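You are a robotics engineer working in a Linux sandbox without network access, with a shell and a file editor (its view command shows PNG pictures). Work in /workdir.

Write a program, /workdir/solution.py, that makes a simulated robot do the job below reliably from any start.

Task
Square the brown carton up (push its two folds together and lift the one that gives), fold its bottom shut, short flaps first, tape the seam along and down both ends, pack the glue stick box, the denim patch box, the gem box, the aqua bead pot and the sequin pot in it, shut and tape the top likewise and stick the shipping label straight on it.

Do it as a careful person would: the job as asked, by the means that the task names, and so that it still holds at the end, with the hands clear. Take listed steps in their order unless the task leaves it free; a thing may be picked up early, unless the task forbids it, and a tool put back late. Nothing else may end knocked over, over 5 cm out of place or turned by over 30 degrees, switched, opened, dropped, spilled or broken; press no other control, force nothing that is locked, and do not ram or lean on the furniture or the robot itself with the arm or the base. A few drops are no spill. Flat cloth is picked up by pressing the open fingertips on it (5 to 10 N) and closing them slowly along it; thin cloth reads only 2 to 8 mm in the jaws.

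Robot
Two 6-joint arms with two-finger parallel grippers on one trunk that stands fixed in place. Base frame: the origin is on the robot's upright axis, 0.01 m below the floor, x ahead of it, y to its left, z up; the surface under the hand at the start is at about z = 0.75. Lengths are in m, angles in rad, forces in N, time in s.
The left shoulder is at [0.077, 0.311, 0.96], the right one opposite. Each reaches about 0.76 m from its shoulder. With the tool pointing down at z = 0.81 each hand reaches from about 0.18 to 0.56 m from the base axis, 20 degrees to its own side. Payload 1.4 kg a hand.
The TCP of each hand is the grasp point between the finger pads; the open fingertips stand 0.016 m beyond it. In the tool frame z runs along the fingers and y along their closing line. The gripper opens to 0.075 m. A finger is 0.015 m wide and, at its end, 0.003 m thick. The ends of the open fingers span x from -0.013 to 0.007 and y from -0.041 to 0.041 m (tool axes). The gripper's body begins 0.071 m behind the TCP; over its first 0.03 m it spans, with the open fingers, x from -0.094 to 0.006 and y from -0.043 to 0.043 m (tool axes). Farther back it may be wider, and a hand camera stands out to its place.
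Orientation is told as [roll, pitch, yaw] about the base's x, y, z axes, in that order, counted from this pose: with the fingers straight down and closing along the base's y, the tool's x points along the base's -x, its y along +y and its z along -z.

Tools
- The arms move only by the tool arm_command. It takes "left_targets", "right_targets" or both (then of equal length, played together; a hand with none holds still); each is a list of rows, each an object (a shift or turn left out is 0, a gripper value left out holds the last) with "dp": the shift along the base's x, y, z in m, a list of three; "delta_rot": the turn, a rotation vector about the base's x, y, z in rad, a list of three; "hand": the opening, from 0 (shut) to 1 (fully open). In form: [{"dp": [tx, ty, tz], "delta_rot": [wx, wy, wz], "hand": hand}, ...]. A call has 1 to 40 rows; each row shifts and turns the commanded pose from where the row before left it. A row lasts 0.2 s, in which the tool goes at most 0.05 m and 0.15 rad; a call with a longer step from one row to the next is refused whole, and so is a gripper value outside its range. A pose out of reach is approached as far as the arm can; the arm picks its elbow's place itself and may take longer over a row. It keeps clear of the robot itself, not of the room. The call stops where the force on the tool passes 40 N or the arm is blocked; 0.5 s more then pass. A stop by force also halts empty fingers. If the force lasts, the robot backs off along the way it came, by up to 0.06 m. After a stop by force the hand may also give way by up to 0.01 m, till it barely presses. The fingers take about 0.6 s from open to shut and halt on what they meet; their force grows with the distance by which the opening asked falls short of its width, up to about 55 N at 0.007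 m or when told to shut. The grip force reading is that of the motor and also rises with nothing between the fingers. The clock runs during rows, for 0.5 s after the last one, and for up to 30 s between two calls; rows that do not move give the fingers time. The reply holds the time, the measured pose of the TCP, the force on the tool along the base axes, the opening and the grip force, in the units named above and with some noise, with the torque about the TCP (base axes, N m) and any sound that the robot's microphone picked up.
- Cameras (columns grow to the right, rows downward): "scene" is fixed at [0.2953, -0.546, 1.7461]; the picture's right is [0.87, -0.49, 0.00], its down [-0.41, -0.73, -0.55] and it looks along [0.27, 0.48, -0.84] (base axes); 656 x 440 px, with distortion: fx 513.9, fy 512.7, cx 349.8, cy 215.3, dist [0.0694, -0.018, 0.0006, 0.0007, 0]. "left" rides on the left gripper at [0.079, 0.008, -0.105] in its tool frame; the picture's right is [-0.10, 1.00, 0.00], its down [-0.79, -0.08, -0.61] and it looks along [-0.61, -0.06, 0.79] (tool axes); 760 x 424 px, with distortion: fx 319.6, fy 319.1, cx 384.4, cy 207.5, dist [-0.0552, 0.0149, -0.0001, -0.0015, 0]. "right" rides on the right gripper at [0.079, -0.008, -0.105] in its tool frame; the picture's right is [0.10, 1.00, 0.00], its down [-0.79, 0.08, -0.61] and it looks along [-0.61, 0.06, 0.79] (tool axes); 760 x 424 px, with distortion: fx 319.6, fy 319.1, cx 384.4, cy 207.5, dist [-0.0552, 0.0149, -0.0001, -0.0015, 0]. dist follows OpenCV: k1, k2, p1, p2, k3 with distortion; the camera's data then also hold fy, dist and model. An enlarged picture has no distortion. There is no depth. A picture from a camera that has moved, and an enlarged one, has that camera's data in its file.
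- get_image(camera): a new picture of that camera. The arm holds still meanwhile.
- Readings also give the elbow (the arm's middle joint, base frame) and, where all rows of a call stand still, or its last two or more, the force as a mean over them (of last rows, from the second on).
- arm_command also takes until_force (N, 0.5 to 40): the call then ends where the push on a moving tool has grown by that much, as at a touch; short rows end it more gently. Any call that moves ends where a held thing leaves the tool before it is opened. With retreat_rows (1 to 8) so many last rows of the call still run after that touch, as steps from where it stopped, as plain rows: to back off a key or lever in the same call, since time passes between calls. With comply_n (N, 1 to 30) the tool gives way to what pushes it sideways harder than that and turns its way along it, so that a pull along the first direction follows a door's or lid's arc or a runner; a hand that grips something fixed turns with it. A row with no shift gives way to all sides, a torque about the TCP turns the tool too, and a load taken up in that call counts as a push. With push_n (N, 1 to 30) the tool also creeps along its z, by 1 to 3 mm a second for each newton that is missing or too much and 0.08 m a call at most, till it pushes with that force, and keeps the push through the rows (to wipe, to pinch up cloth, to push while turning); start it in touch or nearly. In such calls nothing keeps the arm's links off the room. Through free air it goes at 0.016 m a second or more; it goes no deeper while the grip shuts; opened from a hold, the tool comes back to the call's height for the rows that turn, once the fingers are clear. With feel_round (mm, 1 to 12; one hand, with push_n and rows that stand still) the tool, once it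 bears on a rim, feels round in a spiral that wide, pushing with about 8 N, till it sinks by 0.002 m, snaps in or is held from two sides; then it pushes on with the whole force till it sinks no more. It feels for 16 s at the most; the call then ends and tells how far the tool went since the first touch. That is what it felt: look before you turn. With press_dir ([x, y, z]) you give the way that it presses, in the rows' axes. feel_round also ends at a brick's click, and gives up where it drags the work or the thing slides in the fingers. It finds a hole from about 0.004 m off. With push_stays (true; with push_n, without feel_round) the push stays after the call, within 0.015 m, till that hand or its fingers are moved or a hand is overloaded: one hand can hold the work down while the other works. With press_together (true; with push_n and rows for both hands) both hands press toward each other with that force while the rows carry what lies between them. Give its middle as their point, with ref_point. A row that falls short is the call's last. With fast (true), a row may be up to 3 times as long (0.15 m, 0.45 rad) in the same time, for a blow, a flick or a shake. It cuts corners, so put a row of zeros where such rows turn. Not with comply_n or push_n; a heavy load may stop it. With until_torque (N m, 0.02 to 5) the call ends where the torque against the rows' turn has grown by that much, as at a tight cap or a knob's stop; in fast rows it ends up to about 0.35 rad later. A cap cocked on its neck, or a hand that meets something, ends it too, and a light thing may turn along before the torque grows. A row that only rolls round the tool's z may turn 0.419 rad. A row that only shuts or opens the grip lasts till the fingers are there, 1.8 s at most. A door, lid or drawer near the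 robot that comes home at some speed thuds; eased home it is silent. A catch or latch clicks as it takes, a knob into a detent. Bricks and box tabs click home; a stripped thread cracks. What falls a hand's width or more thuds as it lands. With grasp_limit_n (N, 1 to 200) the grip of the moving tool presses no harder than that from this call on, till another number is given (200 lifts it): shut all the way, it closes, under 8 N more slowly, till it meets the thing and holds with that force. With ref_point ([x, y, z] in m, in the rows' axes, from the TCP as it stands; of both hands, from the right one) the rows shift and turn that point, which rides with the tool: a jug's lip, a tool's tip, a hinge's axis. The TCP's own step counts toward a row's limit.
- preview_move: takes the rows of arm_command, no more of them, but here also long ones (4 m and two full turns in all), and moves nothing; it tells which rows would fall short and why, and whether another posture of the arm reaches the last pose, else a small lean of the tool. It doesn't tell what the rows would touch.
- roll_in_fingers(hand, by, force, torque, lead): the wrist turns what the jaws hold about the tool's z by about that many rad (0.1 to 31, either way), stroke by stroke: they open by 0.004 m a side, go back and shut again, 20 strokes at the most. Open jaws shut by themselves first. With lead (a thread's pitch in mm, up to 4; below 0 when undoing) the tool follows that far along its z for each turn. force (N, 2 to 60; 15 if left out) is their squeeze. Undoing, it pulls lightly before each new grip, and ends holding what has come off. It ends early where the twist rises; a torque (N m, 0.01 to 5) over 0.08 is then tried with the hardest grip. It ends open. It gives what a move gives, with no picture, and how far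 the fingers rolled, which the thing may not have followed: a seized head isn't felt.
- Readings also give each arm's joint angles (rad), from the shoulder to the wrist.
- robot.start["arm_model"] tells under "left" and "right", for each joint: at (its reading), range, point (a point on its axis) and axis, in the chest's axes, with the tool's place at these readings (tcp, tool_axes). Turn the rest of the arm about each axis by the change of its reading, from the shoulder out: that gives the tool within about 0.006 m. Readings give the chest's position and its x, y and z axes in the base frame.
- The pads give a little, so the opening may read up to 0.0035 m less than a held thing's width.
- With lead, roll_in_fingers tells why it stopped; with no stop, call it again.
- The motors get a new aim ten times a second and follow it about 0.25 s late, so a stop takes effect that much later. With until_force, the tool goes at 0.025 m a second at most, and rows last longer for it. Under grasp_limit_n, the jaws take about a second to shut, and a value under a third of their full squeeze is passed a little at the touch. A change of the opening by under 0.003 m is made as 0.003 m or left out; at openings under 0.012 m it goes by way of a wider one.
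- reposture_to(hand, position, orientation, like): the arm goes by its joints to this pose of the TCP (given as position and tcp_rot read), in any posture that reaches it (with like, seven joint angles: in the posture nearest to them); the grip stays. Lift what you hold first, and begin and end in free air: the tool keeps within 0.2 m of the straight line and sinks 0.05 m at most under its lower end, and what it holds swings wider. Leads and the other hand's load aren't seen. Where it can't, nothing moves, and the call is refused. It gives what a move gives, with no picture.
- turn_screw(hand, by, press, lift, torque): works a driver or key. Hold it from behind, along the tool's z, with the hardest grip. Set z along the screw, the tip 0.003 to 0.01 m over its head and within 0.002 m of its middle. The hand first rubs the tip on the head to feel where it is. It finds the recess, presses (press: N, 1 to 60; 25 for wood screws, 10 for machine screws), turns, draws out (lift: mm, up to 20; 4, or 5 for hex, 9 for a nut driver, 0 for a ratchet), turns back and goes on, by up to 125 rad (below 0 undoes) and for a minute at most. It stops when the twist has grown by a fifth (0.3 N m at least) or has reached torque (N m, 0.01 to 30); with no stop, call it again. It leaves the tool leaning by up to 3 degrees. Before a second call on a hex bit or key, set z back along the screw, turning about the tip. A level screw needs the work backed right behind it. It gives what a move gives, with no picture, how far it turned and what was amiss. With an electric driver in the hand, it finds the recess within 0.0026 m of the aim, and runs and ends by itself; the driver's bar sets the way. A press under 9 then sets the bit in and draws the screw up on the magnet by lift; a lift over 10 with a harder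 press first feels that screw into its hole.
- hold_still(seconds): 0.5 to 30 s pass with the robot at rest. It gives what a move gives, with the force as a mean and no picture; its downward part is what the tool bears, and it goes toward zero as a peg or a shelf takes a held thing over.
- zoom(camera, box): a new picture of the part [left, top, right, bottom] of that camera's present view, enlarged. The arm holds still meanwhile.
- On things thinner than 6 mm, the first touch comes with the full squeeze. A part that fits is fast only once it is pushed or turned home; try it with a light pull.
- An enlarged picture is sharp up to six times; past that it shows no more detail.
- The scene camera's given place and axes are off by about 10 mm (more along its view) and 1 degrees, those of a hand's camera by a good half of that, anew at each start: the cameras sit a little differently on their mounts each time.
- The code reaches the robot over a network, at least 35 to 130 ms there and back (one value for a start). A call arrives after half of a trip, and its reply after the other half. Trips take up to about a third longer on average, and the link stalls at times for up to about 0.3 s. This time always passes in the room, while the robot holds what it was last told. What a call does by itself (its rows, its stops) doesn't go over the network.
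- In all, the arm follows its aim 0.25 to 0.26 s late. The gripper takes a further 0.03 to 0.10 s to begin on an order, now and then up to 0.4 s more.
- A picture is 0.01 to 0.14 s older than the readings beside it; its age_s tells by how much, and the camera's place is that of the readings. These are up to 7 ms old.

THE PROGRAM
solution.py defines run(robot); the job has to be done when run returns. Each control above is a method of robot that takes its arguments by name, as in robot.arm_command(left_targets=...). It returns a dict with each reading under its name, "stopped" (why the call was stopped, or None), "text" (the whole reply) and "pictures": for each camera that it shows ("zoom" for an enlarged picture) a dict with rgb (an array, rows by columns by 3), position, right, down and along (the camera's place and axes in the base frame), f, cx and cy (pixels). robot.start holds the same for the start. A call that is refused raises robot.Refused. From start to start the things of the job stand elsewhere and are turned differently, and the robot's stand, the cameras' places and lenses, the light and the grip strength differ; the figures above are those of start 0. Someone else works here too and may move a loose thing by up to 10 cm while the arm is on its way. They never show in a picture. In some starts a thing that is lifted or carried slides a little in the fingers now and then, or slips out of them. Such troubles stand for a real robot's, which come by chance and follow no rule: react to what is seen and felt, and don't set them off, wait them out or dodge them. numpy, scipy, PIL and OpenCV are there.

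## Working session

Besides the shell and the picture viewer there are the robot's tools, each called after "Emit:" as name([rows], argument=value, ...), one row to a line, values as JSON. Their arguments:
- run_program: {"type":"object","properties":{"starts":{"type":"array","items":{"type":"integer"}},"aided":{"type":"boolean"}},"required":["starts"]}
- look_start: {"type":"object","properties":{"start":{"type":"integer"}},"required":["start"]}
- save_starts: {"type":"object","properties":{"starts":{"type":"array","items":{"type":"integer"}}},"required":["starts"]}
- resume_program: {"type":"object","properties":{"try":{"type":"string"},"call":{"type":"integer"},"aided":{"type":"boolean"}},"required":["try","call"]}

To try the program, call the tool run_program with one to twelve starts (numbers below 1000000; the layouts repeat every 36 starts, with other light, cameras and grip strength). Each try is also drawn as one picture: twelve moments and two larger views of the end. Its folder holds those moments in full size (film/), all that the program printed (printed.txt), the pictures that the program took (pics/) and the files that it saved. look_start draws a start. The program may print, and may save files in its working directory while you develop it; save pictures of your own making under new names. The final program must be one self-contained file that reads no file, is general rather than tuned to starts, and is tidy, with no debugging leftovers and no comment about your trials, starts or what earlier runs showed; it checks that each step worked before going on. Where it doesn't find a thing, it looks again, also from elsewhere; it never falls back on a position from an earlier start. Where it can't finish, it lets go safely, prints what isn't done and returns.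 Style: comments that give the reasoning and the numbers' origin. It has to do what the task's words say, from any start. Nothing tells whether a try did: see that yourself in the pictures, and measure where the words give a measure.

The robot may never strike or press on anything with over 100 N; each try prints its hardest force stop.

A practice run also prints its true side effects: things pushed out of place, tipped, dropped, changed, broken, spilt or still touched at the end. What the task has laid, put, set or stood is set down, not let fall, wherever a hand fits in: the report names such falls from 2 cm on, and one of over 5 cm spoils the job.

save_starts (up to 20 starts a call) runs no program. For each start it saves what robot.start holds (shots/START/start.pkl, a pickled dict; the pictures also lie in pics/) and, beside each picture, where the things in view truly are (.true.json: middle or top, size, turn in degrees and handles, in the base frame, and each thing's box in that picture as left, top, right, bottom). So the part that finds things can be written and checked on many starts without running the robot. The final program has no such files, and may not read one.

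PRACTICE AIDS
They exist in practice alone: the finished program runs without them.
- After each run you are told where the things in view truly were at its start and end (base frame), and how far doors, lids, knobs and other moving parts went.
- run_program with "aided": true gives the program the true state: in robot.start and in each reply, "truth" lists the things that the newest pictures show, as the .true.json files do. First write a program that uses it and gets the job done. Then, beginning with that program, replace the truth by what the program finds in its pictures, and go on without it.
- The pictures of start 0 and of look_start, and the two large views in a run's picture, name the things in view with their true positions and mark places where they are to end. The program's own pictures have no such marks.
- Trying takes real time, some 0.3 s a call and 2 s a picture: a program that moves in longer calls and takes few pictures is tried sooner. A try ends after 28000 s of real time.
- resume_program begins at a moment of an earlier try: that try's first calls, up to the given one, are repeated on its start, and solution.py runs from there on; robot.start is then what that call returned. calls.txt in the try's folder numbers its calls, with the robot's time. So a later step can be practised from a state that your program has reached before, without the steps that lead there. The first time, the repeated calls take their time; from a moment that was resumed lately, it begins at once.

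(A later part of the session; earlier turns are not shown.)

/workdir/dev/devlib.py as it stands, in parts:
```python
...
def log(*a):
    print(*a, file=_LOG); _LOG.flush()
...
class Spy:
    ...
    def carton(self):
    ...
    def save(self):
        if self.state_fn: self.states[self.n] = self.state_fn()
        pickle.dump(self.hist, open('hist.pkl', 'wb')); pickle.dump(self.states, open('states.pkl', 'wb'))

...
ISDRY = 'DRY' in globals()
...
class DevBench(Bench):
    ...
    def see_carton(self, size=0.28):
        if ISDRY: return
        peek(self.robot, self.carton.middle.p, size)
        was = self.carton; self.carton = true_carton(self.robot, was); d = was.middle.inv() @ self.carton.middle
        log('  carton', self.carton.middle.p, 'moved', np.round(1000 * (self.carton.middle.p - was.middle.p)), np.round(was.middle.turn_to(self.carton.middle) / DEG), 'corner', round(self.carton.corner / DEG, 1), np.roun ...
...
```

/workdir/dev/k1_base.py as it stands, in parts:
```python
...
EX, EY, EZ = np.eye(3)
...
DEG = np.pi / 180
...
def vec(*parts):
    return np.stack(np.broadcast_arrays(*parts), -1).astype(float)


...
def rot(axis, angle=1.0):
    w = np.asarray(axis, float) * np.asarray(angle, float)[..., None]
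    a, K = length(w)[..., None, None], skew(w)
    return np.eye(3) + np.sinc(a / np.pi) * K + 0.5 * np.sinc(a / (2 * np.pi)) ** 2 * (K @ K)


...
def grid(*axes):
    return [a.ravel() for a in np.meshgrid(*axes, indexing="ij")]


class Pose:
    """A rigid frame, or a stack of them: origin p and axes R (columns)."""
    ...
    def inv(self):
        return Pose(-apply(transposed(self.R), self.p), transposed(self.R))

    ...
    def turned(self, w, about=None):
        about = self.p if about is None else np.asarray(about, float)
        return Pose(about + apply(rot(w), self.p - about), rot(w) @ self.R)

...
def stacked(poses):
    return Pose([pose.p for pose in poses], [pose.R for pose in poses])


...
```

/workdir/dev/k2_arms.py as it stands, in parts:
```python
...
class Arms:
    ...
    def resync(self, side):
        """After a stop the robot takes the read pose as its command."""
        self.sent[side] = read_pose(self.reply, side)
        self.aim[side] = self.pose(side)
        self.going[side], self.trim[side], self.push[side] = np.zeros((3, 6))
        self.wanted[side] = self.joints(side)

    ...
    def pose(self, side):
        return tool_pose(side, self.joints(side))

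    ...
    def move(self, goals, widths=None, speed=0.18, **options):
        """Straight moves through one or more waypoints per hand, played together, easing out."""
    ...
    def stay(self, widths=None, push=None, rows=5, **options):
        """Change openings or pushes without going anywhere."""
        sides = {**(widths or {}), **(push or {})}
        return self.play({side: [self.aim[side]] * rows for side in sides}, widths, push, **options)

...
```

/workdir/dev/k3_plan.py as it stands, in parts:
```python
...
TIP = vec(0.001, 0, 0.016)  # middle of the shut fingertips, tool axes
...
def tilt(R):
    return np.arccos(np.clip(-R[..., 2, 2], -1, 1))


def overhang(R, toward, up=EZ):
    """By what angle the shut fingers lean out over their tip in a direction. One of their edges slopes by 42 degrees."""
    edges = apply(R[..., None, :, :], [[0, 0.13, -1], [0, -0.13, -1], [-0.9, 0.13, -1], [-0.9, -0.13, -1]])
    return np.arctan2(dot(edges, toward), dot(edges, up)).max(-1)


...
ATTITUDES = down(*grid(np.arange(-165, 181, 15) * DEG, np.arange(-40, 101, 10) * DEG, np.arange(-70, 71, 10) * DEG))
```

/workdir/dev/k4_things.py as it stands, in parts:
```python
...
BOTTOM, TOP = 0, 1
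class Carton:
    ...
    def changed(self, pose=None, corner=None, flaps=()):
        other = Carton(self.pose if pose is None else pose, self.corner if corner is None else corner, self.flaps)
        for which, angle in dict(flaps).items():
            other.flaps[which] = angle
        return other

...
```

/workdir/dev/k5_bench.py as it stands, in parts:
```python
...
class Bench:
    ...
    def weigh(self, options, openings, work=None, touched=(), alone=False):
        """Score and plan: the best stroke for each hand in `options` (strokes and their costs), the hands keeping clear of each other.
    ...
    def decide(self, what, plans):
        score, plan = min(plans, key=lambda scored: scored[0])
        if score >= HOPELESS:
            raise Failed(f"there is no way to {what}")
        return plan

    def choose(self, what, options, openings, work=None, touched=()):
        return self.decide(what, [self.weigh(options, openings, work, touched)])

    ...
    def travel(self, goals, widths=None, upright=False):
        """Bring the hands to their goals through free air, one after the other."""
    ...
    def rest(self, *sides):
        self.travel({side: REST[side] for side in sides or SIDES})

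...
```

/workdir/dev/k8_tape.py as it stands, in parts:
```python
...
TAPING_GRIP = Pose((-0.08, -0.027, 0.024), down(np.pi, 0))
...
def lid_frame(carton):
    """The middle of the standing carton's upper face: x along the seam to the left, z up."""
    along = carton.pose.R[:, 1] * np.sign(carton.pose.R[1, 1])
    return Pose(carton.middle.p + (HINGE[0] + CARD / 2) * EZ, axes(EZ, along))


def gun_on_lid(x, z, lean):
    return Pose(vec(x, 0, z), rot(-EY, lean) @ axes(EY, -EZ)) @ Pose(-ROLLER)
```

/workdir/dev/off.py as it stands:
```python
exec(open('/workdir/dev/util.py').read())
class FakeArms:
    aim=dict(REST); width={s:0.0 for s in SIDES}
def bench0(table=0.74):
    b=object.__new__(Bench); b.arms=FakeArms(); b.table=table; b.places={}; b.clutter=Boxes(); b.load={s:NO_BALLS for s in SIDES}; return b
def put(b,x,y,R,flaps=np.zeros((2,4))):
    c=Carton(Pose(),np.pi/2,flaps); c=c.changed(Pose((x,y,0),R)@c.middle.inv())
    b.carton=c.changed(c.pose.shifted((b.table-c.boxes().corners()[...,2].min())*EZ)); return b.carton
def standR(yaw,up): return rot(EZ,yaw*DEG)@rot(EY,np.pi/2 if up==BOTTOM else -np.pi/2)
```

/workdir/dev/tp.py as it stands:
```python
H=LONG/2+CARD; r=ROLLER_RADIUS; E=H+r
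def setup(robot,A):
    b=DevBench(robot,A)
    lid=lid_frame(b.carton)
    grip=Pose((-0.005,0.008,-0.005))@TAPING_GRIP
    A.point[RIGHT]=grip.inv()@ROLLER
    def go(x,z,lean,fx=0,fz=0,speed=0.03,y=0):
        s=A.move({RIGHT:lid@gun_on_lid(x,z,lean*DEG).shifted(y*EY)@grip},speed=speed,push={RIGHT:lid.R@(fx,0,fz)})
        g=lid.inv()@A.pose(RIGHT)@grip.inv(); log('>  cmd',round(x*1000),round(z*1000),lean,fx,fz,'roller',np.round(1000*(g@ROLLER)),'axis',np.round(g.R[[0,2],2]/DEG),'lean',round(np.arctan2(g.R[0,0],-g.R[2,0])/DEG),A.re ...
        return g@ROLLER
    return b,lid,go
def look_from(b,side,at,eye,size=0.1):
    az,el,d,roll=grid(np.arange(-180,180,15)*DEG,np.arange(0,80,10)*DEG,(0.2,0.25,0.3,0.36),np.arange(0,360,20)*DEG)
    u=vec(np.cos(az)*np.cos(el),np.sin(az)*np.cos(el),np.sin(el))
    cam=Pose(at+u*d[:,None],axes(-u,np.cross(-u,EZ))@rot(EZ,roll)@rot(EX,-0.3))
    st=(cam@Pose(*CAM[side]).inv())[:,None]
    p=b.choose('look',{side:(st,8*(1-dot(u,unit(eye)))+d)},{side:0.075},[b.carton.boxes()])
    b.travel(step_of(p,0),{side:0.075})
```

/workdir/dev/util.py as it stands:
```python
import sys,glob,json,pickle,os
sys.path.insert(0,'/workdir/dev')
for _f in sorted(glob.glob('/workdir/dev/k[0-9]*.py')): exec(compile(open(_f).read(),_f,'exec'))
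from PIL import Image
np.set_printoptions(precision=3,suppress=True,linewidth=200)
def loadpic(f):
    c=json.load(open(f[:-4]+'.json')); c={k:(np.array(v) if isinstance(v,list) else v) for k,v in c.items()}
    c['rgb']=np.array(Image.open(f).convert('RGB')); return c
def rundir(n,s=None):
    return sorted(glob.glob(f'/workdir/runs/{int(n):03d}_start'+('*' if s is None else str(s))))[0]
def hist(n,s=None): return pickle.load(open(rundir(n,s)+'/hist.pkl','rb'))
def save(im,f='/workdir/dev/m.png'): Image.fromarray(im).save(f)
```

View /workdir/dev/m.png

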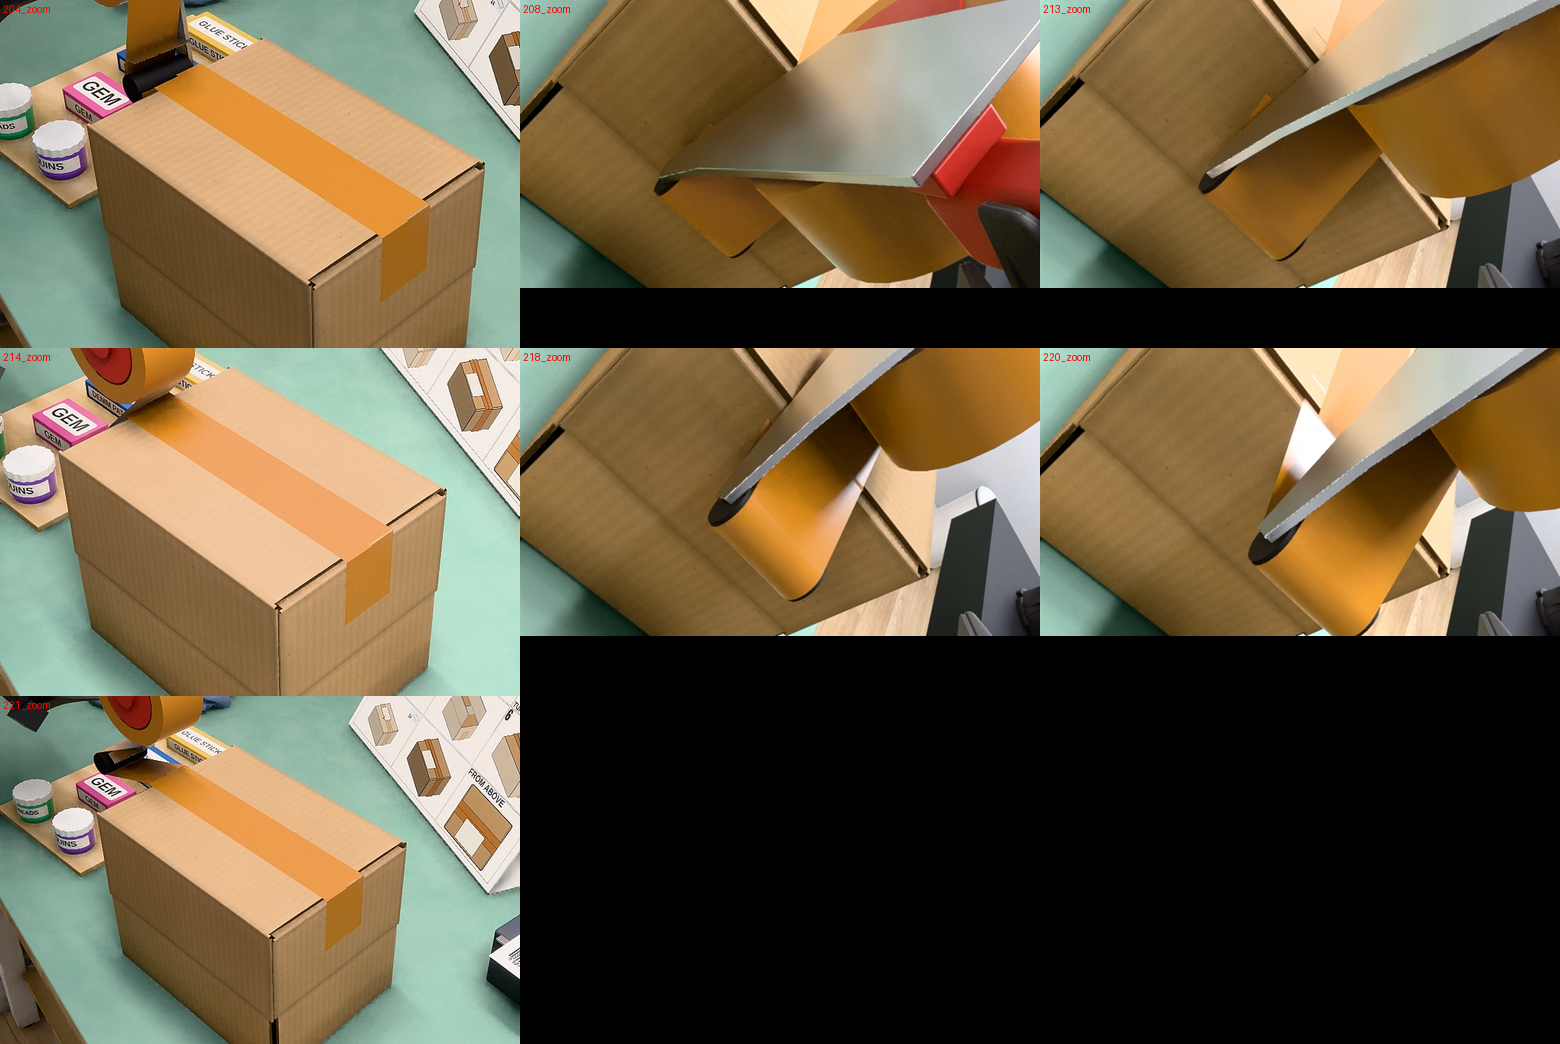

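```bash
cd /workdir && cat >> dev/tp.py <<'E'
def pin_plan(b,lid,gunposes):
    x,y,a=grid((-0.1,-0.05,0,0.05,0.08,0.11),(-0.07,0.07),range(len(ATTITUDES)))
    st=Pose(lid@vec(x[:,None],y[:,None],[0.04]+[0]*len(gunposes)),ATTITUDES[a][:,None])@Pose(-TIP)
    return b.weigh({RIGHT:(stacked([gunposes[0]]+list(gunposes))[None],0),LEFT:(st,0.5*tilt(ATTITUDES)[a]**2)},{LEFT:0,RIGHT:0.022})
E
cat > dev/e8.py <<'E'
def experiment(robot, A):
    b,lid,go=setup(robot,A)
    G=lid@gun_on_lid(vec(E,E,E+0.012),vec(0.015,-0.065,-0.065),vec(-43,-43,-20)*DEG)@TAPING_GRIP
    p=b.decide('pin',[pin_plan(b,lid,G)])
    log('>',lid.inv()@p[LEFT][1]@TIP)
    go(E,0.03,-20,speed=0.1)
    b.travel({LEFT:p[LEFT][0]},{LEFT:0}); A.move({LEFT:p[LEFT][1]},speed=0.05); A.stay(push={LEFT:-12*EZ})
    go(E+0.008,0.01,-43); go(E+0.008,-0.008,-43); go(E,-0.008,-43)
    for f in (1,2,3,4): go(E,-0.008,-43,-f)
    for z in (-0.02,-0.03,-0.04,-0.05,-0.06): go(E,z,-43,-4)
    b.see_carton(0.25)
    for l,dx in ((-35,0.002),(-28,0.005),(-20,0.007),(-12,0.01)): go(E+dx,-0.05,l,-4)
    b.see_carton(0.25)
    go(E+0.02,-0.05,-12); go(E+0.05,0,-12)
    b.see_carton(0.25)
E
dev/B tp.py,e8.py 28 043 174
```

```text
resume 043_start28 174
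> pin scores [21.2]
>     right margin 0.51 z[0.99 0.17 0.  ] cam[ 0.11 -0.67 -0.73] -> z[0.99 0.17 0.  ] cam[ 0.06 -0.34 -0.94]
>     left margin 0.31 z[ 0.5   0.15 -0.85] cam[-0.87  0.09 -0.49] -> z[ 0.5   0.15 -0.85] cam[-0.87  0.09 -0.49]
> [0.08 0.07 0.  ]
dry calls 22 worst margin (np.float64(0.024), 2, 'left', array([0.445, 0.235, 0.977]))
```

```bash
cd /workdir && cat > dev/t1.py <<'E'
exec(open('/workdir/dev/off.py').read()); exec(open('/workdir/dev/tp.py').read())
b=bench0()
for name,fl,up in (('bottom',[[np.pi/2]*4,[0]*4],BOTTOM),('top',[[np.pi/2]*4]*2,TOP)):
  print(name)
  for x in (0.36,0.42,0.48):
    for y in (-0.14,-0.07,0,0.07):
        row=[]
        for yaw in (0,15,30,45,60,75,90):
            c=put(b,x,y,standR(yaw,up),fl); lid=lid_frame(c)
            if yaw==90: lid=Pose(lid.p,rot(EZ,np.pi))
            G=lid@gun_on_lid(vec(E,E,E+0.012),vec(0.015,-0.06,-0.06),vec(-43,-43,-20)*DEG)@TAPING_GRIP
            s,p=pin_plan(b,lid,G)
            F=lid@gun_on_lid(vec(-E-0.02,-E,-0.03),vec(-0.05,0.015,0.013),vec(5,20,35)[:,None]*DEG)@TAPING_GRIP
            s1,_=b.weigh({RIGHT:(F,0)},{RIGHT:0.022},alone=True)
            q=lid.inv()@p[LEFT][1]@TIP
            row.append(f"{min(s1,40):4.1f}/{min(s,40):4.1f}"+(f"({q[0]*100:3.0f},{q[1]*100:2.0f})" if s<40 else ' '*8))
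        print(f'{x} {y:5}',' '.join(row),flush=True)
E
time python3 dev/t1.py
```

```text
bottom
0.36 -0.14  0.4/11.1( 11, 7)  0.0/ 0.2( 11,-7)  0.0/ 0.0( 11,-7)  0.0/ 0.0(  8,-7)  0.0/ 2.4(  8,-7)  0.5/12.0(  5,-7) 40.0/40.0        
0.36 -0.07  0.4/ 8.1( 11, 7)  0.0/ 0.6( 11,-7)  0.0/ 0.0( 11,-7)  0.0/ 0.0(  5,-7)  0.0/ 0.0( 11,-7)  0.0/ 2.2(  8,-7)  0.8/ 8.9(  0,-7)
0.36     0  0.0/40.0          0.0/38.8( 11,-7)  0.0/ 0.1( 11,-7)  0.0/ 0.0( 11,-7)  0.0/ 0.0(  8,-7)  0.0/ 0.0(  5,-7)  0.0/ 1.5(  5,-7)
0.36  0.07  0.0/40.0          0.0/40.0          0.0/21.9( 11,-7)  0.0/ 0.2( 11,-7)  0.0/ 0.0(  8,-7)  0.0/ 0.0( 11,-7)  0.0/ 0.0(  0,-7)
0.42 -0.14  0.0/ 4.0(-10, 7)  0.0/ 0.4( 11,-7)  0.0/ 0.0( 11,-7)  0.0/ 0.0( 11,-7)  0.0/ 0.6(  8,-7)  0.4/14.0( 11,-7) 40.0/40.0        
0.42 -0.07  0.0/ 4.8(  8, 7)  0.0/ 3.8( 11,-7)  0.0/ 0.0( 11,-7)  0.0/ 0.0(  8,-7)  0.0/ 0.0(  5,-7)  0.0/ 0.9(  5,-7)  1.1/12.9(  5,-7)
0.42     0  0.0/40.0          0.0/30.1(  8, 7)  0.0/ 0.2( 11,-7)  0.0/ 0.0( 11,-7)  0.0/ 0.0(  8,-7)  0.0/ 0.0(  8,-7) 40.0/ 0.5(  8,-7)
0.42  0.07  0.0/40.0          0.0/40.0          0.0/19.6( 11,-7)  0.0/ 0.1( 11,-7)  0.0/ 0.0(  8,-7)  0.0/ 0.0( 11,-7) 40.0/ 0.0(  5,-7)
0.48 -0.14  0.0/ 1.3(-10, 7)  0.0/ 1.3( 11,-7)  0.0/ 0.1( 11,-7)  0.0/ 0.0( 11,-7)  0.0/ 0.1(  5,-7)  0.9/ 4.0( 11,-7) 40.0/40.0        
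0.48 -0.07  0.0/ 5.5( 11, 7)  0.0/ 2.7(-10, 7)  0.0/ 0.2( 11,-7)  0.0/ 0.0( 11,-7)  0.0/ 0.0(  8,-7)  0.5/ 0.1(  8,-7) 40.0/ 0.5(  8,-7)
0.48     0  0.0/40.0          0.0/10.3(  5, 7)  0.0/ 0.5( 11,-7)  0.0/ 0.0( 11,-7)  0.0/ 0.0(  8,-7) 40.0/ 0.0(  8,-7) 40.0/ 0.0(  5,-7)
0.48  0.07  0.0/40.0          0.0/40.0          0.0/12.3( 11,-7)  0.0/ 0.0( 11,-7)  0.0/ 0.0(  8,-7) 40.0/ 0.0( 11,-7) 40.0/ 0.0(  8,-7)
top
0.36 -0.14 33.4/ 3.2( 11,-7)  0.0/ 0.0( 11,-7)  0.0/ 3.5( 11,-7)  0.0/ 6.6(  8,-7)  0.0/40.0          0.5/40.0         40.0/40.0        
0.36 -0.07 40.0/ 3.7(  8, 7)  0.0/ 0.1( 11,-7)  0.0/ 3.4( 11,-7)  0.0/ 3.8(  5, 7)  0.0/40.0          0.0/40.0          0.8/40.0        
0.36     0 23.5/ 0.8(  8, 7)  0.1/24.4( 11,-7)  0.0/ 3.5( 11,-7)  0.0/ 3.7( 11,-7)  0.0/ 4.0( 11,-7)  0.0/40.0          0.0/40.0        
0.36  0.07  0.0/40.0          0.0/40.0          0.0/40.0          0.0/37.6( 11, 7)  0.0/ 3.7( -0,-7)  0.0/ 4.3(  5,-7)  0.0/40.0        
0.42 -0.14  0.0/ 6.6(-10, 7)  0.0/ 0.0( 11,-7)  0.0/ 0.0(  8,-7)  0.0/ 2.5( 11,-7)  0.0/40.0          0.4/40.0         40.0/40.0        
0.42 -0.07  0.2/ 0.9(  8, 7)  0.0/ 0.3( 11,-7)  0.0/ 0.0( 11,-7)  0.0/ 0.1( 11,-7)  0.0/ 3.5(  8,-7)  0.0/40.0          1.1/40.0        
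0.42     0  0.0/40.0          0.0/ 5.5(  8, 7)  0.0/ 0.0( 11,-7)  0.0/ 0.0( 11,-7)  0.0/ 0.3(  8,-7)  0.0/40.0          0.0/40.0        
0.42  0.07  0.0/40.0          0.0/40.0          0.0/10.4( 11,-7)  0.0/ 0.1( 11,-7)  0.0/ 0.0(  8,-7)  0.0/ 0.5(  0, 7)  2.9/ 3.8(  8,-7)
0.48 -0.14  0.0/ 1.3(-10, 7)  0.0/ 0.3( 11,-7)  0.0/ 0.0( 11,-7)  0.0/ 1.4(  8,-7)  0.0/40.0          0.3/40.0         40.0/40.0        
0.48 -0.07  0.0/ 0.5(  8, 7)  0.0/ 2.5( 11,-7)  0.0/ 0.0( 11,-7)  0.0/ 0.0( 11,-7)  0.0/ 2.1( 11,-7)  0.0/40.0         40.0/40.0        
0.48     0  0.0/40.0          0.0/ 0.6(  5, 7)  0.0/ 0.0( 11,-7)  0.0/ 0.0( 11,-7)  0.0/ 0.1(  8, 7)  0.0/ 2.5(  8,-7) 40.0/40.0        
0.48  0.07  0.0/40.0          0.0/40.0          0.0/ 2.4( 11,-7)  0.0/ 0.0( 11,-7)  0.0/ 0.0(  5,-7)  0.4/ 0.2(  8,-7) 40.0/ 1.7(  8,-7)
real	0m50.941s
user	0m50.095s
sys	0m0.689s
```

```bash
cd /workdir && cat > dev/e8.py <<'E'
def experiment(robot, A):
    b,lid,go=setup(robot,A)
    go(E,0.05,0,speed=0.1); go(0.02,0.05,20,speed=0.1)
    st=Pose(lid@np.array([(0.1,-0.11,0.04),(0.1,-0.11,-0.04),(0.135,-0.015,-0.04),(0.15,-0.04,-0.04),(0.15,-0.04,0.04)]),ATTITUDES[:,None])@Pose(-TIP)
    p=b.choose('push',{LEFT:(st,tilt(ATTITUDES)**2+10*np.maximum(overhang(ATTITUDES,lid.R[:,1])+0.1,0))},{LEFT:0})[LEFT]
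    b.travel({LEFT:p[0]},{LEFT:0}); A.move({LEFT:p[1:]},speed=0.06)
    if ISDRY: b.carton=b.carton.changed(b.carton.pose.turned(0.5*EZ,lid@(-0.05,0,0)))
    b.see_carton(); b.rest(LEFT)
    robot.saved=robot.state_fn(); b,lid,go=setup(robot,A)
    G=lid@gun_on_lid(vec(E,E,E+0.012),vec(0.015,-0.065,-0.065),vec(-43,-43,-20)*DEG)@TAPING_GRIP
    p=b.decide('pin',[pin_plan(b,lid,G)])
    log('>',lid.inv()@p[LEFT][1]@TIP)
    go(E,0.03,-40,speed=0.1)
    b.travel({LEFT:p[LEFT][0]},{LEFT:0}); A.move({LEFT:p[LEFT][1]},speed=0.05); A.stay(push={LEFT:-12*EZ})
    go(E+0.008,0.01,-43); go(E+0.008,-0.008,-43); go(E,-0.008,-43)
    for f in (1,2,3,4): go(E,-0.008,-43,-f)
    for z in (-0.02,-0.03,-0.04,-0.05,-0.06): go(E,z,-43,-4)
    b.see_carton(0.25)
    for l,dx in ((-35,0.002),(-28,0.005),(-20,0.007),(-12,0.01)): go(E+dx,-0.05,l,-4)
    b.see_carton(0.25)
    go(E+0.02,-0.05,-12); go(E+0.05,0,-12)
    b.see_carton(0.25)
E
dev/B tp.py,e8.py 28 043 174
```

```text
resume 043_start28 174
> push scores [1.51]
>     left margin 0.33 z[ 0.07 -0.94 -0.34] cam[-0.99 -0.1   0.06] -> z[ 0.07 -0.94 -0.34] cam[-0.99 -0.1   0.06]
> pin scores [0.27]
>     right margin 0.63 z[0.79 0.62 0.  ] cam[ 0.42 -0.54 -0.73] -> z[0.79 0.62 0.  ] cam[ 0.21 -0.27 -0.94]
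>     left margin 0.21 z[-0.   -0.64 -0.77] cam[-0.   -0.77  0.64] -> z[-0.   -0.64 -0.77] cam[-0.   -0.77  0.64]
> [ 0.11 -0.07 -0.  ]
dry calls 27 worst margin (np.float64(0.022), 3, 'left', array([0.452, 0.243, 0.999]))
```

Emit:
resume_program(try="043_start28", call=174, aided=true)

```text
start 28: the program ran to its end; ended at 555 s after 8 calls; force stops 0; side effects: order tape gun is still touched; picture: runs/044_start28/film.png
truly, at the start (base frame, m): brown carton middle [0.493, 0.022, 0.75], turned -91.0 degrees; glue stick box middle [0.617, 0.331, 0.768], turned -80.0 degrees; brown carton inside top [0.449, 0.023, 0.836], turned -91.0 degrees; denim patch box middle [0.538, 0.317, 0.767], turned -80.0 degrees; gem box middle [0.458, 0.303, 0.769], turned -80.0 degrees; aqua bead pot middle [0.373, 0.334, 0.775], turned -80.0 degrees; sequin pot middle [0.389, 0.245, 0.775], turned -80.0 degrees; shipping label middle [0.673, -0.267, 0.823], turned -87.0 degrees; brown carton back bottom flap middle [0.396, -0.145, 0.76], turned to 0.0 degrees (shut 90.0, open 0.0); brown carton front bottom flap middle [0.4, 0.024, 0.75], turned to 0.0 degrees (shut 90.0, open 0.0); brown carton right bottom flap middle [0.399, -0.181, 0.753], turned to -0.0 degrees (shut 90.0, open 0.0); brown carton left bottom flap middle [0.404, 0.059, 0.757], turned to 0.0 degrees (shut 90.0, open 0.0); brown carton back wall middle [0.49, -0.147, 0.76], turned to 178.0 degrees (shut 90.0, open 0.0); brown carton right wall middle [0.489, -0.183, 0.753], turned to 2.0 degrees (shut 90.0, open 0.0); brown carton left wall middle [0.494, 0.057, 0.757], turned to 2.0 degrees (shut 90.0, open 0.0); brown carton back top flap middle [0.583, -0.15, 0.76], turned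 to 0.0 degrees (shut 90.0, open 0.0)
truly, at the end (base frame, m): brown carton middle [0.335, -0.088, 0.884], turned -64.0 degrees; glue stick box middle [0.617, 0.332, 0.768], turned -80.0 degrees; brown carton inside top [0.413, -0.05, 0.929], turned -64.0 degrees; denim patch box middle [0.539, 0.325, 0.767], turned -82.0 degrees; gem box middle [0.458, 0.304, 0.769], turned -80.0 degrees; aqua bead pot middle [0.373, 0.335, 0.775], turned -80.0 degrees; sequin pot middle [0.389, 0.246, 0.775], turned -80.0 degrees; shipping label middle [0.673, -0.267, 0.823], turned -87.0 degrees; red tape gun middle [0.328, 0.119, 1.106], turned -64.0 degrees; brown carton left bottom flap middle [0.378, 0.022, 0.931], turned to 90.0 degrees (shut 90.0, open 0.0); brown carton back bottom flap middle [0.451, -0.028, 0.935], turned to 90.2 degrees (shut 90.0, open 0.0); brown carton left wall middle [0.358, 0.061, 0.884], turned to 90.8 degrees (shut 90.0, open 0.0); brown carton front bottom flap middle [0.374, -0.069, 0.935], turned to 90.2 degrees (shut 90.0, open 0.0); brown carton back wall middle [0.489, -0.009, 0.884], turned to 89.2 degrees (shut 90.0, open 0.0); brown carton right bottom flap middle [0.446, -0.119, 0.931], turned to 90.0 degrees (shut 90.0, open 0.0); brown carton left top flap middle [0.358, 0.061, 0.795], turned to -0.0 degrees (shut 90.0, open 0.0)
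truly, parts that move: brown carton back bottom flap turns from 90 (shut) to 0 (open) degrees: 0 at the start, 0 to 90.2 on the way, 90.2 at the end; brown carton front bottom flap turns from 90 (shut) to 0 (open) degrees: 0 at the start, 0 to 90.2 on the way, 90.2 at the end; brown carton right bottom flap turns from 90 (shut) to 0 (open) degrees: -0 at the start, -0 to 90 on the way, 90 at the end; brown carton left bottom flap turns from 90 (shut) to 0 (open) degrees: 0 at the start, 0 to 90 on the way, 90 at the end; brown carton back wall turns from 90 (shut) to 0 (open) degrees: 178 at the start, 89.2 to 178 on the way, 89.2 at the end; brown carton right wall turns from 90 (shut) to 0 (open) degrees: 2 at the start, 2 to 90.8 on the way, 90.8 at the end; brown carton left wall turns from 90 (shut) to 0 (open) degrees: 2 at the start, 2 to 90.8 on the way, 90.8 at the end; brown carton back top flap turns from 90 (shut) to 0 (open) degrees: 0 at the start, 0 to 0 on the way, 0 at the end
['b.travel({LEFT:p[LEFT][0]},{LEFT:0}); A.move({LEFT:p[LEFT][1]},speed=0.05); A.stay(push={LEFT:-12*EZ})', 'raise Failed(f"the {side} hand was stopped on its way: {stopped}")', '<run_path>.Failed: the left hand was stopped on its way: out of reach']
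```

```bash
cd /workdir && G='^>|carton|Trace|Fail|!! [^h]' dev/L "" 3 520
```

```text
runs/044_start28
> cmd 136 50 0 0 0 roller [130. 4. 41.] axis [0. 1.] lean -1 None C[0.371, -0.068, 0.884] y-80 t90 bb=90 f
> cmd 20 50 20 0 0 roller [12. 2. 44.] axis [0. 1.] lean 20 None C[0.371, -0.068, 0.884] y-80 t90 bb=90 f
> push scores [1.51]
> left margin 0.33 z[0.07 -0.94 -0.34] cam[-0.99 -0.1 0.06] -> z[0.07 -0.94 -0.34] cam[-0.99 -0.1 0.06]
 carton [0.412 -0.048 0.884] moved [-45. 3. -0.] [0. 0. 17.] corner 91.0 [[90, 90, 90, 90], [1, 0, 0, 0]]
> pin scores [4.95]
> right margin 0.63 z[0.9 0.44 0. ] cam[0.3 -0.61 -0.73] -> z[0.9 0.44 0. ] cam[0.15 -0.31 -0.94]
> left margin 0.28 z[0.17 -0.04 -0.98] cam[-0.26 -0.97 0. ] -> z[0.17 -0.04 -0.98] cam[-0.26 -0.97 0. ]
> [0.11 -0.07 -0. ]
> cmd 136 30 -40 0 0 roller [136. 3. 25.] axis [-0. 1.] lean -41 None C[0.335, -0.088, 0.884] y-64 t90 bb=90 f
#182 | L[0.437 0.075 1.058] e[14 -8 65] r[-9 -6 -2] F[1 1 3] w0.0 !! left hand out of reach, approached as far as the arm can: row 40 (row 40: the arm would meet the other arm; short by 0.013 m and 0.035 rad)
Traceback (most recent call last):
<run_path>.Failed: the left hand was stopped on its way: out of reach
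```

View /workdir/dev/m.png

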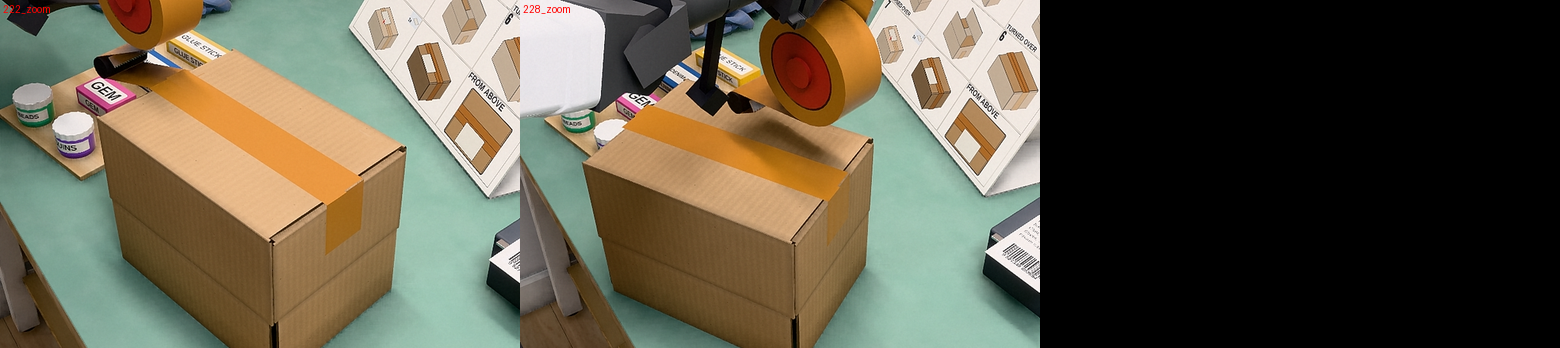

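```bash
cd /workdir && grep -c heard runs/044_start28/log.txt; ls runs/044_start28/film; python3 -c "
from PIL import Image
import glob
a=Image.open('runs/044_start28/pics/228_zoom.png');w,h=a.size
W=Image.new('RGB',(1560,600))
W.paste(a.crop((int(w*.1),0,int(w*.7),int(h*.65))).resize((820,600),Image.LANCZOS),(0,0))
f=Image.open('runs/044_start28/film.png');print(f.size)
W.paste(f.crop((0,f.height*3//5,f.width//2,f.height)).resize((740,600)),(820,0))
W.save('dev/m.png')"
```

```text
1
00_498s.png
01_498s.png
02_526s.png
03_526s.png
04_526s.png
05_526s.png
06_554s.png
07_554s.png
08_554s.png
09_554s.png
10_555s.png
11_555s.png
(1280, 1000)
```

View /workdir/dev/m.png

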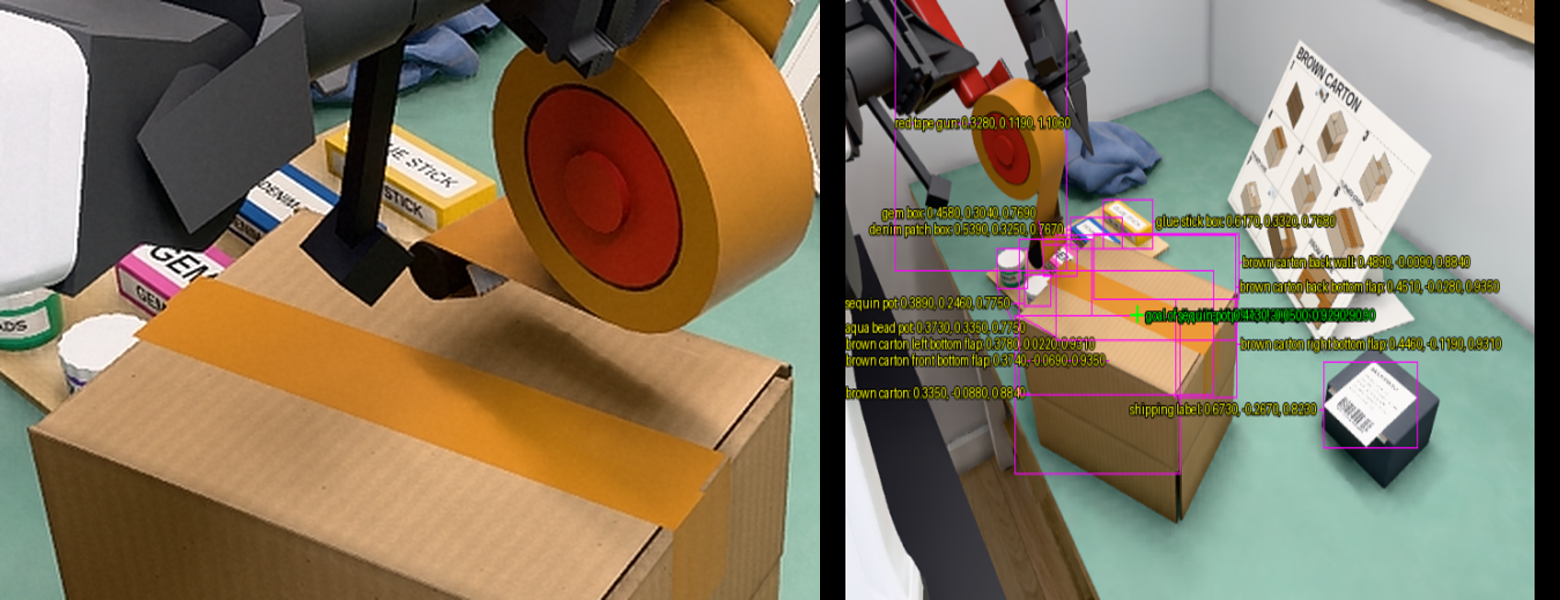

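```bash
cd /workdir && grep heard runs/044_start28/log.txt | cut -c1-300; cut -c1-90 runs/044_start28/log.txt | head -12
```

```text
#178 arm_ t=536.7 | L[0.473 0.119 0.977] e[ 2  1 -5] r[1 0 0] F[ 0 -1 -4] w0.0 C[0.335, -0.088, 0.884] y-64 t90 bb=90 fb=90 lb=90 rb=90 W=90.8  !! heard: snap
#175 arm_ t=522.6 | R[0.451 0.044 1.17 ] e[ 0 -3 -8] r[-1  1  0] F[ 4 10 -1] w21.8 C[0.371
>  cmd 136 50 0 0 0 roller [130.   4.  41.] axis [0. 1.] lean -1 None C[0.371, -0.068, 0.8
#176 arm_ t=525.5 | R[ 0.481 -0.137  1.147] e[ 1 -7 -6] r[0 1 0] F[6 4 0] w21.8
>  cmd 20 50 20 0 0 roller [12.  2. 44.] axis [0. 1.] lean 20 None C[0.371, -0.068, 0.884]
> push scores [1.51]
>     left margin 0.33 z[ 0.07 -0.94 -0.34] cam[-0.99 -0.1   0.06] -> z[ 0.07 -0.94 -0.34]
#177 arm_ t=530.8 | L[0.547 0.078 0.977] e[-2 -2 -5] r[0 1 0] F[6 2 2] w0.0
#178 arm_ t=536.7 | L[0.473 0.119 0.977] e[ 2  1 -5] r[1 0 0] F[ 0 -1 -4] w0.0 C[0.335, -0
  carton [ 0.412 -0.048  0.884] moved [-45.   3.  -0.] [ 0.  0. 17.] corner 91.0 [[90, 90,
#180 arm_ t=540.4 | L[0.27  0.459 1.019] e[ 0 -1 -1] r[0 0 0] F[5 3 3] w0.0
> pin scores [4.95]
>     right margin 0.63 z[0.9  0.44 0.  ] cam[ 0.3  -0.61 -0.73] -> z[0.9  0.44 0.  ] cam[
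```

```bash
cd /workdir && python3 - <<'E'
s=open('dev/e8.py').read()
s=s.replace("    go(E,0.05,0,speed=0.1); go(0.02,0.05,20,speed=0.1)","    A.resync(LEFT); go(-0.05,0.05,20,speed=0.1)").replace("[(0.1,-0.11,0.04),(0.1,-0.11,-0.04),(0.135,-0.015,-0.04),(0.15,-0.04,-0.04),(0.15,-0.04,0.04)]","[(0.16,0.07,-0.04),(0.124,0.07,-0.04),(0.055,0.1,-0.04),(0.1,0.11,-0.04)]").replace("lid.R[:,1])","-lid.R[:,0])")
open('dev/e8.py','w').write(s)
E
dev/B tp.py,e8.py 28 044 182
```

```text
resume 044_start28 182
> push scores [0.12]
>     left margin 0.39 z[ 0.17 -0.3  -0.94] cam[0.87 0.5  0.  ] -> z[ 0.17 -0.3  -0.94] cam[0.87 0.5  0.  ]
> pin scores [0.04]
>     right margin 0.44 z[0.58 0.82 0.  ] cam[ 0.56 -0.39 -0.73] -> z[0.58 0.82 0.  ] cam[ 0.28 -0.2  -0.94]
>     left margin 0.22 z[ 0.06 -0.23 -0.97] cam[-0.87  0.47 -0.17] -> z[ 0.06 -0.23 -0.97] cam[-0.87  0.47 -0.17]
> [ 0.08 -0.07 -0.  ]
dry calls 26 worst margin (np.float64(0.257), 2, 'left', array([0.431, 0.081, 1.039]))
```

Emit:
resume_program(try="044_start28", call=182, aided=true)

```text
start 28: the program ran to its end; ended at 615 s after 30 calls; force stops 0; side effects: order carton back bottom is still touched; order tape gun is still touched; picture: runs/045_start28/film.png
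truly, at the start (base frame, m): brown carton middle [0.493, 0.022, 0.75], turned -91.0 degrees; glue stick box middle [0.617, 0.331, 0.768], turned -80.0 degrees; brown carton inside top [0.449, 0.023, 0.836], turned -91.0 degrees; denim patch box middle [0.538, 0.317, 0.767], turned -80.0 degrees; gem box middle [0.458, 0.303, 0.769], turned -80.0 degrees; aqua bead pot middle [0.373, 0.334, 0.775], turned -80.0 degrees; sequin pot middle [0.389, 0.245, 0.775], turned -80.0 degrees; shipping label middle [0.673, -0.267, 0.823], turned -87.0 degrees; brown carton back bottom flap middle [0.396, -0.145, 0.76], turned to 0.0 degrees (shut 90.0, open 0.0); brown carton front bottom flap middle [0.4, 0.024, 0.75], turned to 0.0 degrees (shut 90.0, open 0.0); brown carton right bottom flap middle [0.399, -0.181, 0.753], turned to -0.0 degrees (shut 90.0, open 0.0); brown carton left bottom flap middle [0.404, 0.059, 0.757], turned to 0.0 degrees (shut 90.0, open 0.0); brown carton back wall middle [0.49, -0.147, 0.76], turned to 178.0 degrees (shut 90.0, open 0.0); brown carton right wall middle [0.489, -0.183, 0.753], turned to 2.0 degrees (shut 90.0, open 0.0); brown carton left wall middle [0.494, 0.057, 0.757], turned to 2.0 degrees (shut 90.0, open 0.0); brown carton back top flap middle [0.583, -0.15, 0.76], turned to 0.0 degrees (shut 90.0, open 0.0)
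truly, at the end (base frame, m): brown carton middle [0.365, -0.151, 0.884], turned -51.0 degrees; glue stick box middle [0.617, 0.332, 0.768], turned -80.0 degrees; brown carton inside top [0.432, -0.097, 0.929], turned -51.0 degrees; denim patch box middle [0.539, 0.325, 0.767], turned -82.0 degrees; gem box middle [0.458, 0.304, 0.769], turned -80.0 degrees; aqua bead pot middle [0.373, 0.335, 0.775], turned -80.0 degrees; sequin pot middle [0.389, 0.246, 0.775], turned -80.0 degrees; shipping label middle [0.673, -0.267, 0.823], turned -87.0 degrees; red tape gun middle [0.321, 0.036, 1.083], turned -76.0 degrees; brown carton left bottom flap middle [0.383, -0.034, 0.931], turned to 90.0 degrees (shut 90.0, open 0.0); brown carton left wall middle [0.356, -0.001, 0.884], turned to 90.8 degrees (shut 90.0, open 0.0); brown carton back bottom flap middle [0.465, -0.068, 0.935], turned to 90.2 degrees (shut 90.0, open 0.0); brown carton back wall middle [0.499, -0.041, 0.884], turned to 89.1 degrees (shut 90.0, open 0.0); brown carton front bottom flap middle [0.398, -0.124, 0.935], turned to 90.2 degrees (shut 90.0, open 0.0); brown carton left top flap middle [0.356, -0.001, 0.795], turned to -0.0 degrees (shut 90.0, open 0.0); brown carton back top flap middle [0.498, -0.042, 0.791], turned to 1.2 degrees (shut 90.0, open 0.0)
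truly, parts that move: brown carton back bottom flap turns from 90 (shut) to 0 (open) degrees: 0 at the start, 0 to 90.2 on the way, 90.2 at the end; brown carton front bottom flap turns from 90 (shut) to 0 (open) degrees: 0 at the start, 0 to 90.2 on the way, 90.2 at the end; brown carton right bottom flap turns from 90 (shut) to 0 (open) degrees: -0 at the start, -0 to 90 on the way, 90 at the end; brown carton left bottom flap turns from 90 (shut) to 0 (open) degrees: 0 at the start, 0 to 90 on the way, 90 at the end; brown carton back wall turns from 90 (shut) to 0 (open) degrees: 178 at the start, 89.1 to 178 on the way, 89.1 at the end; brown carton right wall turns from 90 (shut) to 0 (open) degrees: 2 at the start, 2 to 90.8 on the way, 90.8 at the end; brown carton left wall turns from 90 (shut) to 0 (open) degrees: 2 at the start, 2 to 90.9 on the way, 90.8 at the end; brown carton back top flap turns from 90 (shut) to 0 (open) degrees: 0 at the start, 0 to 1.3 on the way, 1.2 at the end
```

```bash
cd /workdir && G='^>|carton|Trace|Fail|!! [^h]' dev/L "" 3 520 | sed -E 's/, 0.884.*//'
```

```text
runs/045_start28
> cmd -50 50 20 0 0 roller [-53. 5. 43.] axis [0. 2.] lean 20 None C[0.335, -0.088
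> push scores [0.12]
> left margin 0.39 z[0.17 -0.3 -0.94] cam[0.87 0.5 0. ] -> z[0.17 -0.3 -0.94] cam[0.87 0.5 0. ]
 carton [0.428 -0.093 0.884] moved [16. -44. 0.] [0. -0. 12.] corner 90.9 [[90, 90, 90, 90], [1, 0, 0, 0]]
> pin scores [0.2]
> right margin 0.61 z[0.79 0.62 0. ] cam[0.42 -0.54 -0.73] -> z[0.79 0.62 0. ] cam[0.21 -0.27 -0.94]
> left margin 0.49 z[0.06 -0.58 -0.81] cam[-0.9 0.32 -0.3 ] -> z[0.06 -0.58 -0.81] cam[-0.9 0.32 -0.3 ]
> [0.11 -0.07 0. ]
> cmd 136 30 -40 0 0 roller [137. 3. 27.] axis [-0. 0.] lean -40 None C[0.361, -0.147
> cmd 144 10 -43 0 0 roller [144. 3. 6.] axis [0. 0.] lean -43 None C[0.362, -0.152
> cmd 144 -8 -43 0 0 roller [143. 4. -11.] axis [0. 0.] lean -43 None C[0.362, -0.152
> cmd 136 -8 -43 0 0 roller [135. 1. -7.] axis [0. -0.] lean -43 None C[0.362, -0.152
> cmd 136 -8 -43 -1 0 roller [135. 1. -7.] axis [0. -0.] lean -43 None C[0.362, -0.152
> cmd 136 -8 -43 -2 0 roller [135. 1. -6.] axis [0. -0.] lean -43 None C[0.362, -0.152
> cmd 136 -8 -43 -3 0 roller [136. 0. -6.] axis [0. -0.] lean -43 rip C[0.362, -0.152
> cmd 136 -8 -43 -4 0 roller [136. 0. -6.] axis [-0. -0.] lean -42 None C[0.362, -0.152
> cmd 136 -20 -43 -4 0 roller [128. -8. 0.] axis [1. -3.] lean -44 rip C[0.363, -0.152
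> cmd 136 -30 -43 -4 0 roller [128. -13. 1.] axis [1. -5.] lean -44 None C[0.363, -0.152
> cmd 136 -40 -43 -4 0 roller [128. -18. 1.] axis [1. -6.] lean -44 None C[0.363, -0.152
> cmd 136 -50 -43 -4 0 roller [132. -23. -1.] axis [1. -8.] lean -43 None C[0.363, -0.152
> cmd 136 -60 -43 -4 0 roller [135. -12. -36.] axis [0. -4.] lean -43 rip, snap C[0.364, -0.152
 carton [0.431 -0.097 0.884] moved [3. -4. -0.] [-0. 0. 0.] corner 91.1 [[90, 90, 90, 90], [1, 0, 1, 0]]
> cmd 138 -50 -35 -4 0 roller [134. -10. -32.] axis [-0. -3.] lean -36 None C[0.364, -0.152
> cmd 141 -50 -28 -4 0 roller [137. -10. -29.] axis [0. -3.] lean -28 None C[0.364, -0.152
> cmd 143 -50 -20 -4 0 roller [139. -11. -25.] axis [0. -4.] lean -20 None C[0.364, -0.151
> cmd 146 -50 -12 -4 0 roller [144. -6. -37.] axis [0. -2.] lean -12 None C[0.365, -0.151
 carton [0.432 -0.096 0.884] moved [1. 1. 0.] [-0. -0. 0.] corner 90.8 [[90, 90, 90, 90], [1, 0, 1, 0]]
> cmd 156 -50 -12 0 0 roller [159. -3. -46.] axis [-1. -1.] lean -12 None C[0.365, -0.151
> cmd 186 0 -12 0 0 roller [187. 5. -3.] axis [-0. 1.] lean -12 None C[0.365, -0.151
 carton [0.432 -0.096 0.884] moved [-0. -0. 0.] [-0. 0. -0.] corner 90.8 [[90, 90, 90, 90], [1, 0, 1, 0]]
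```

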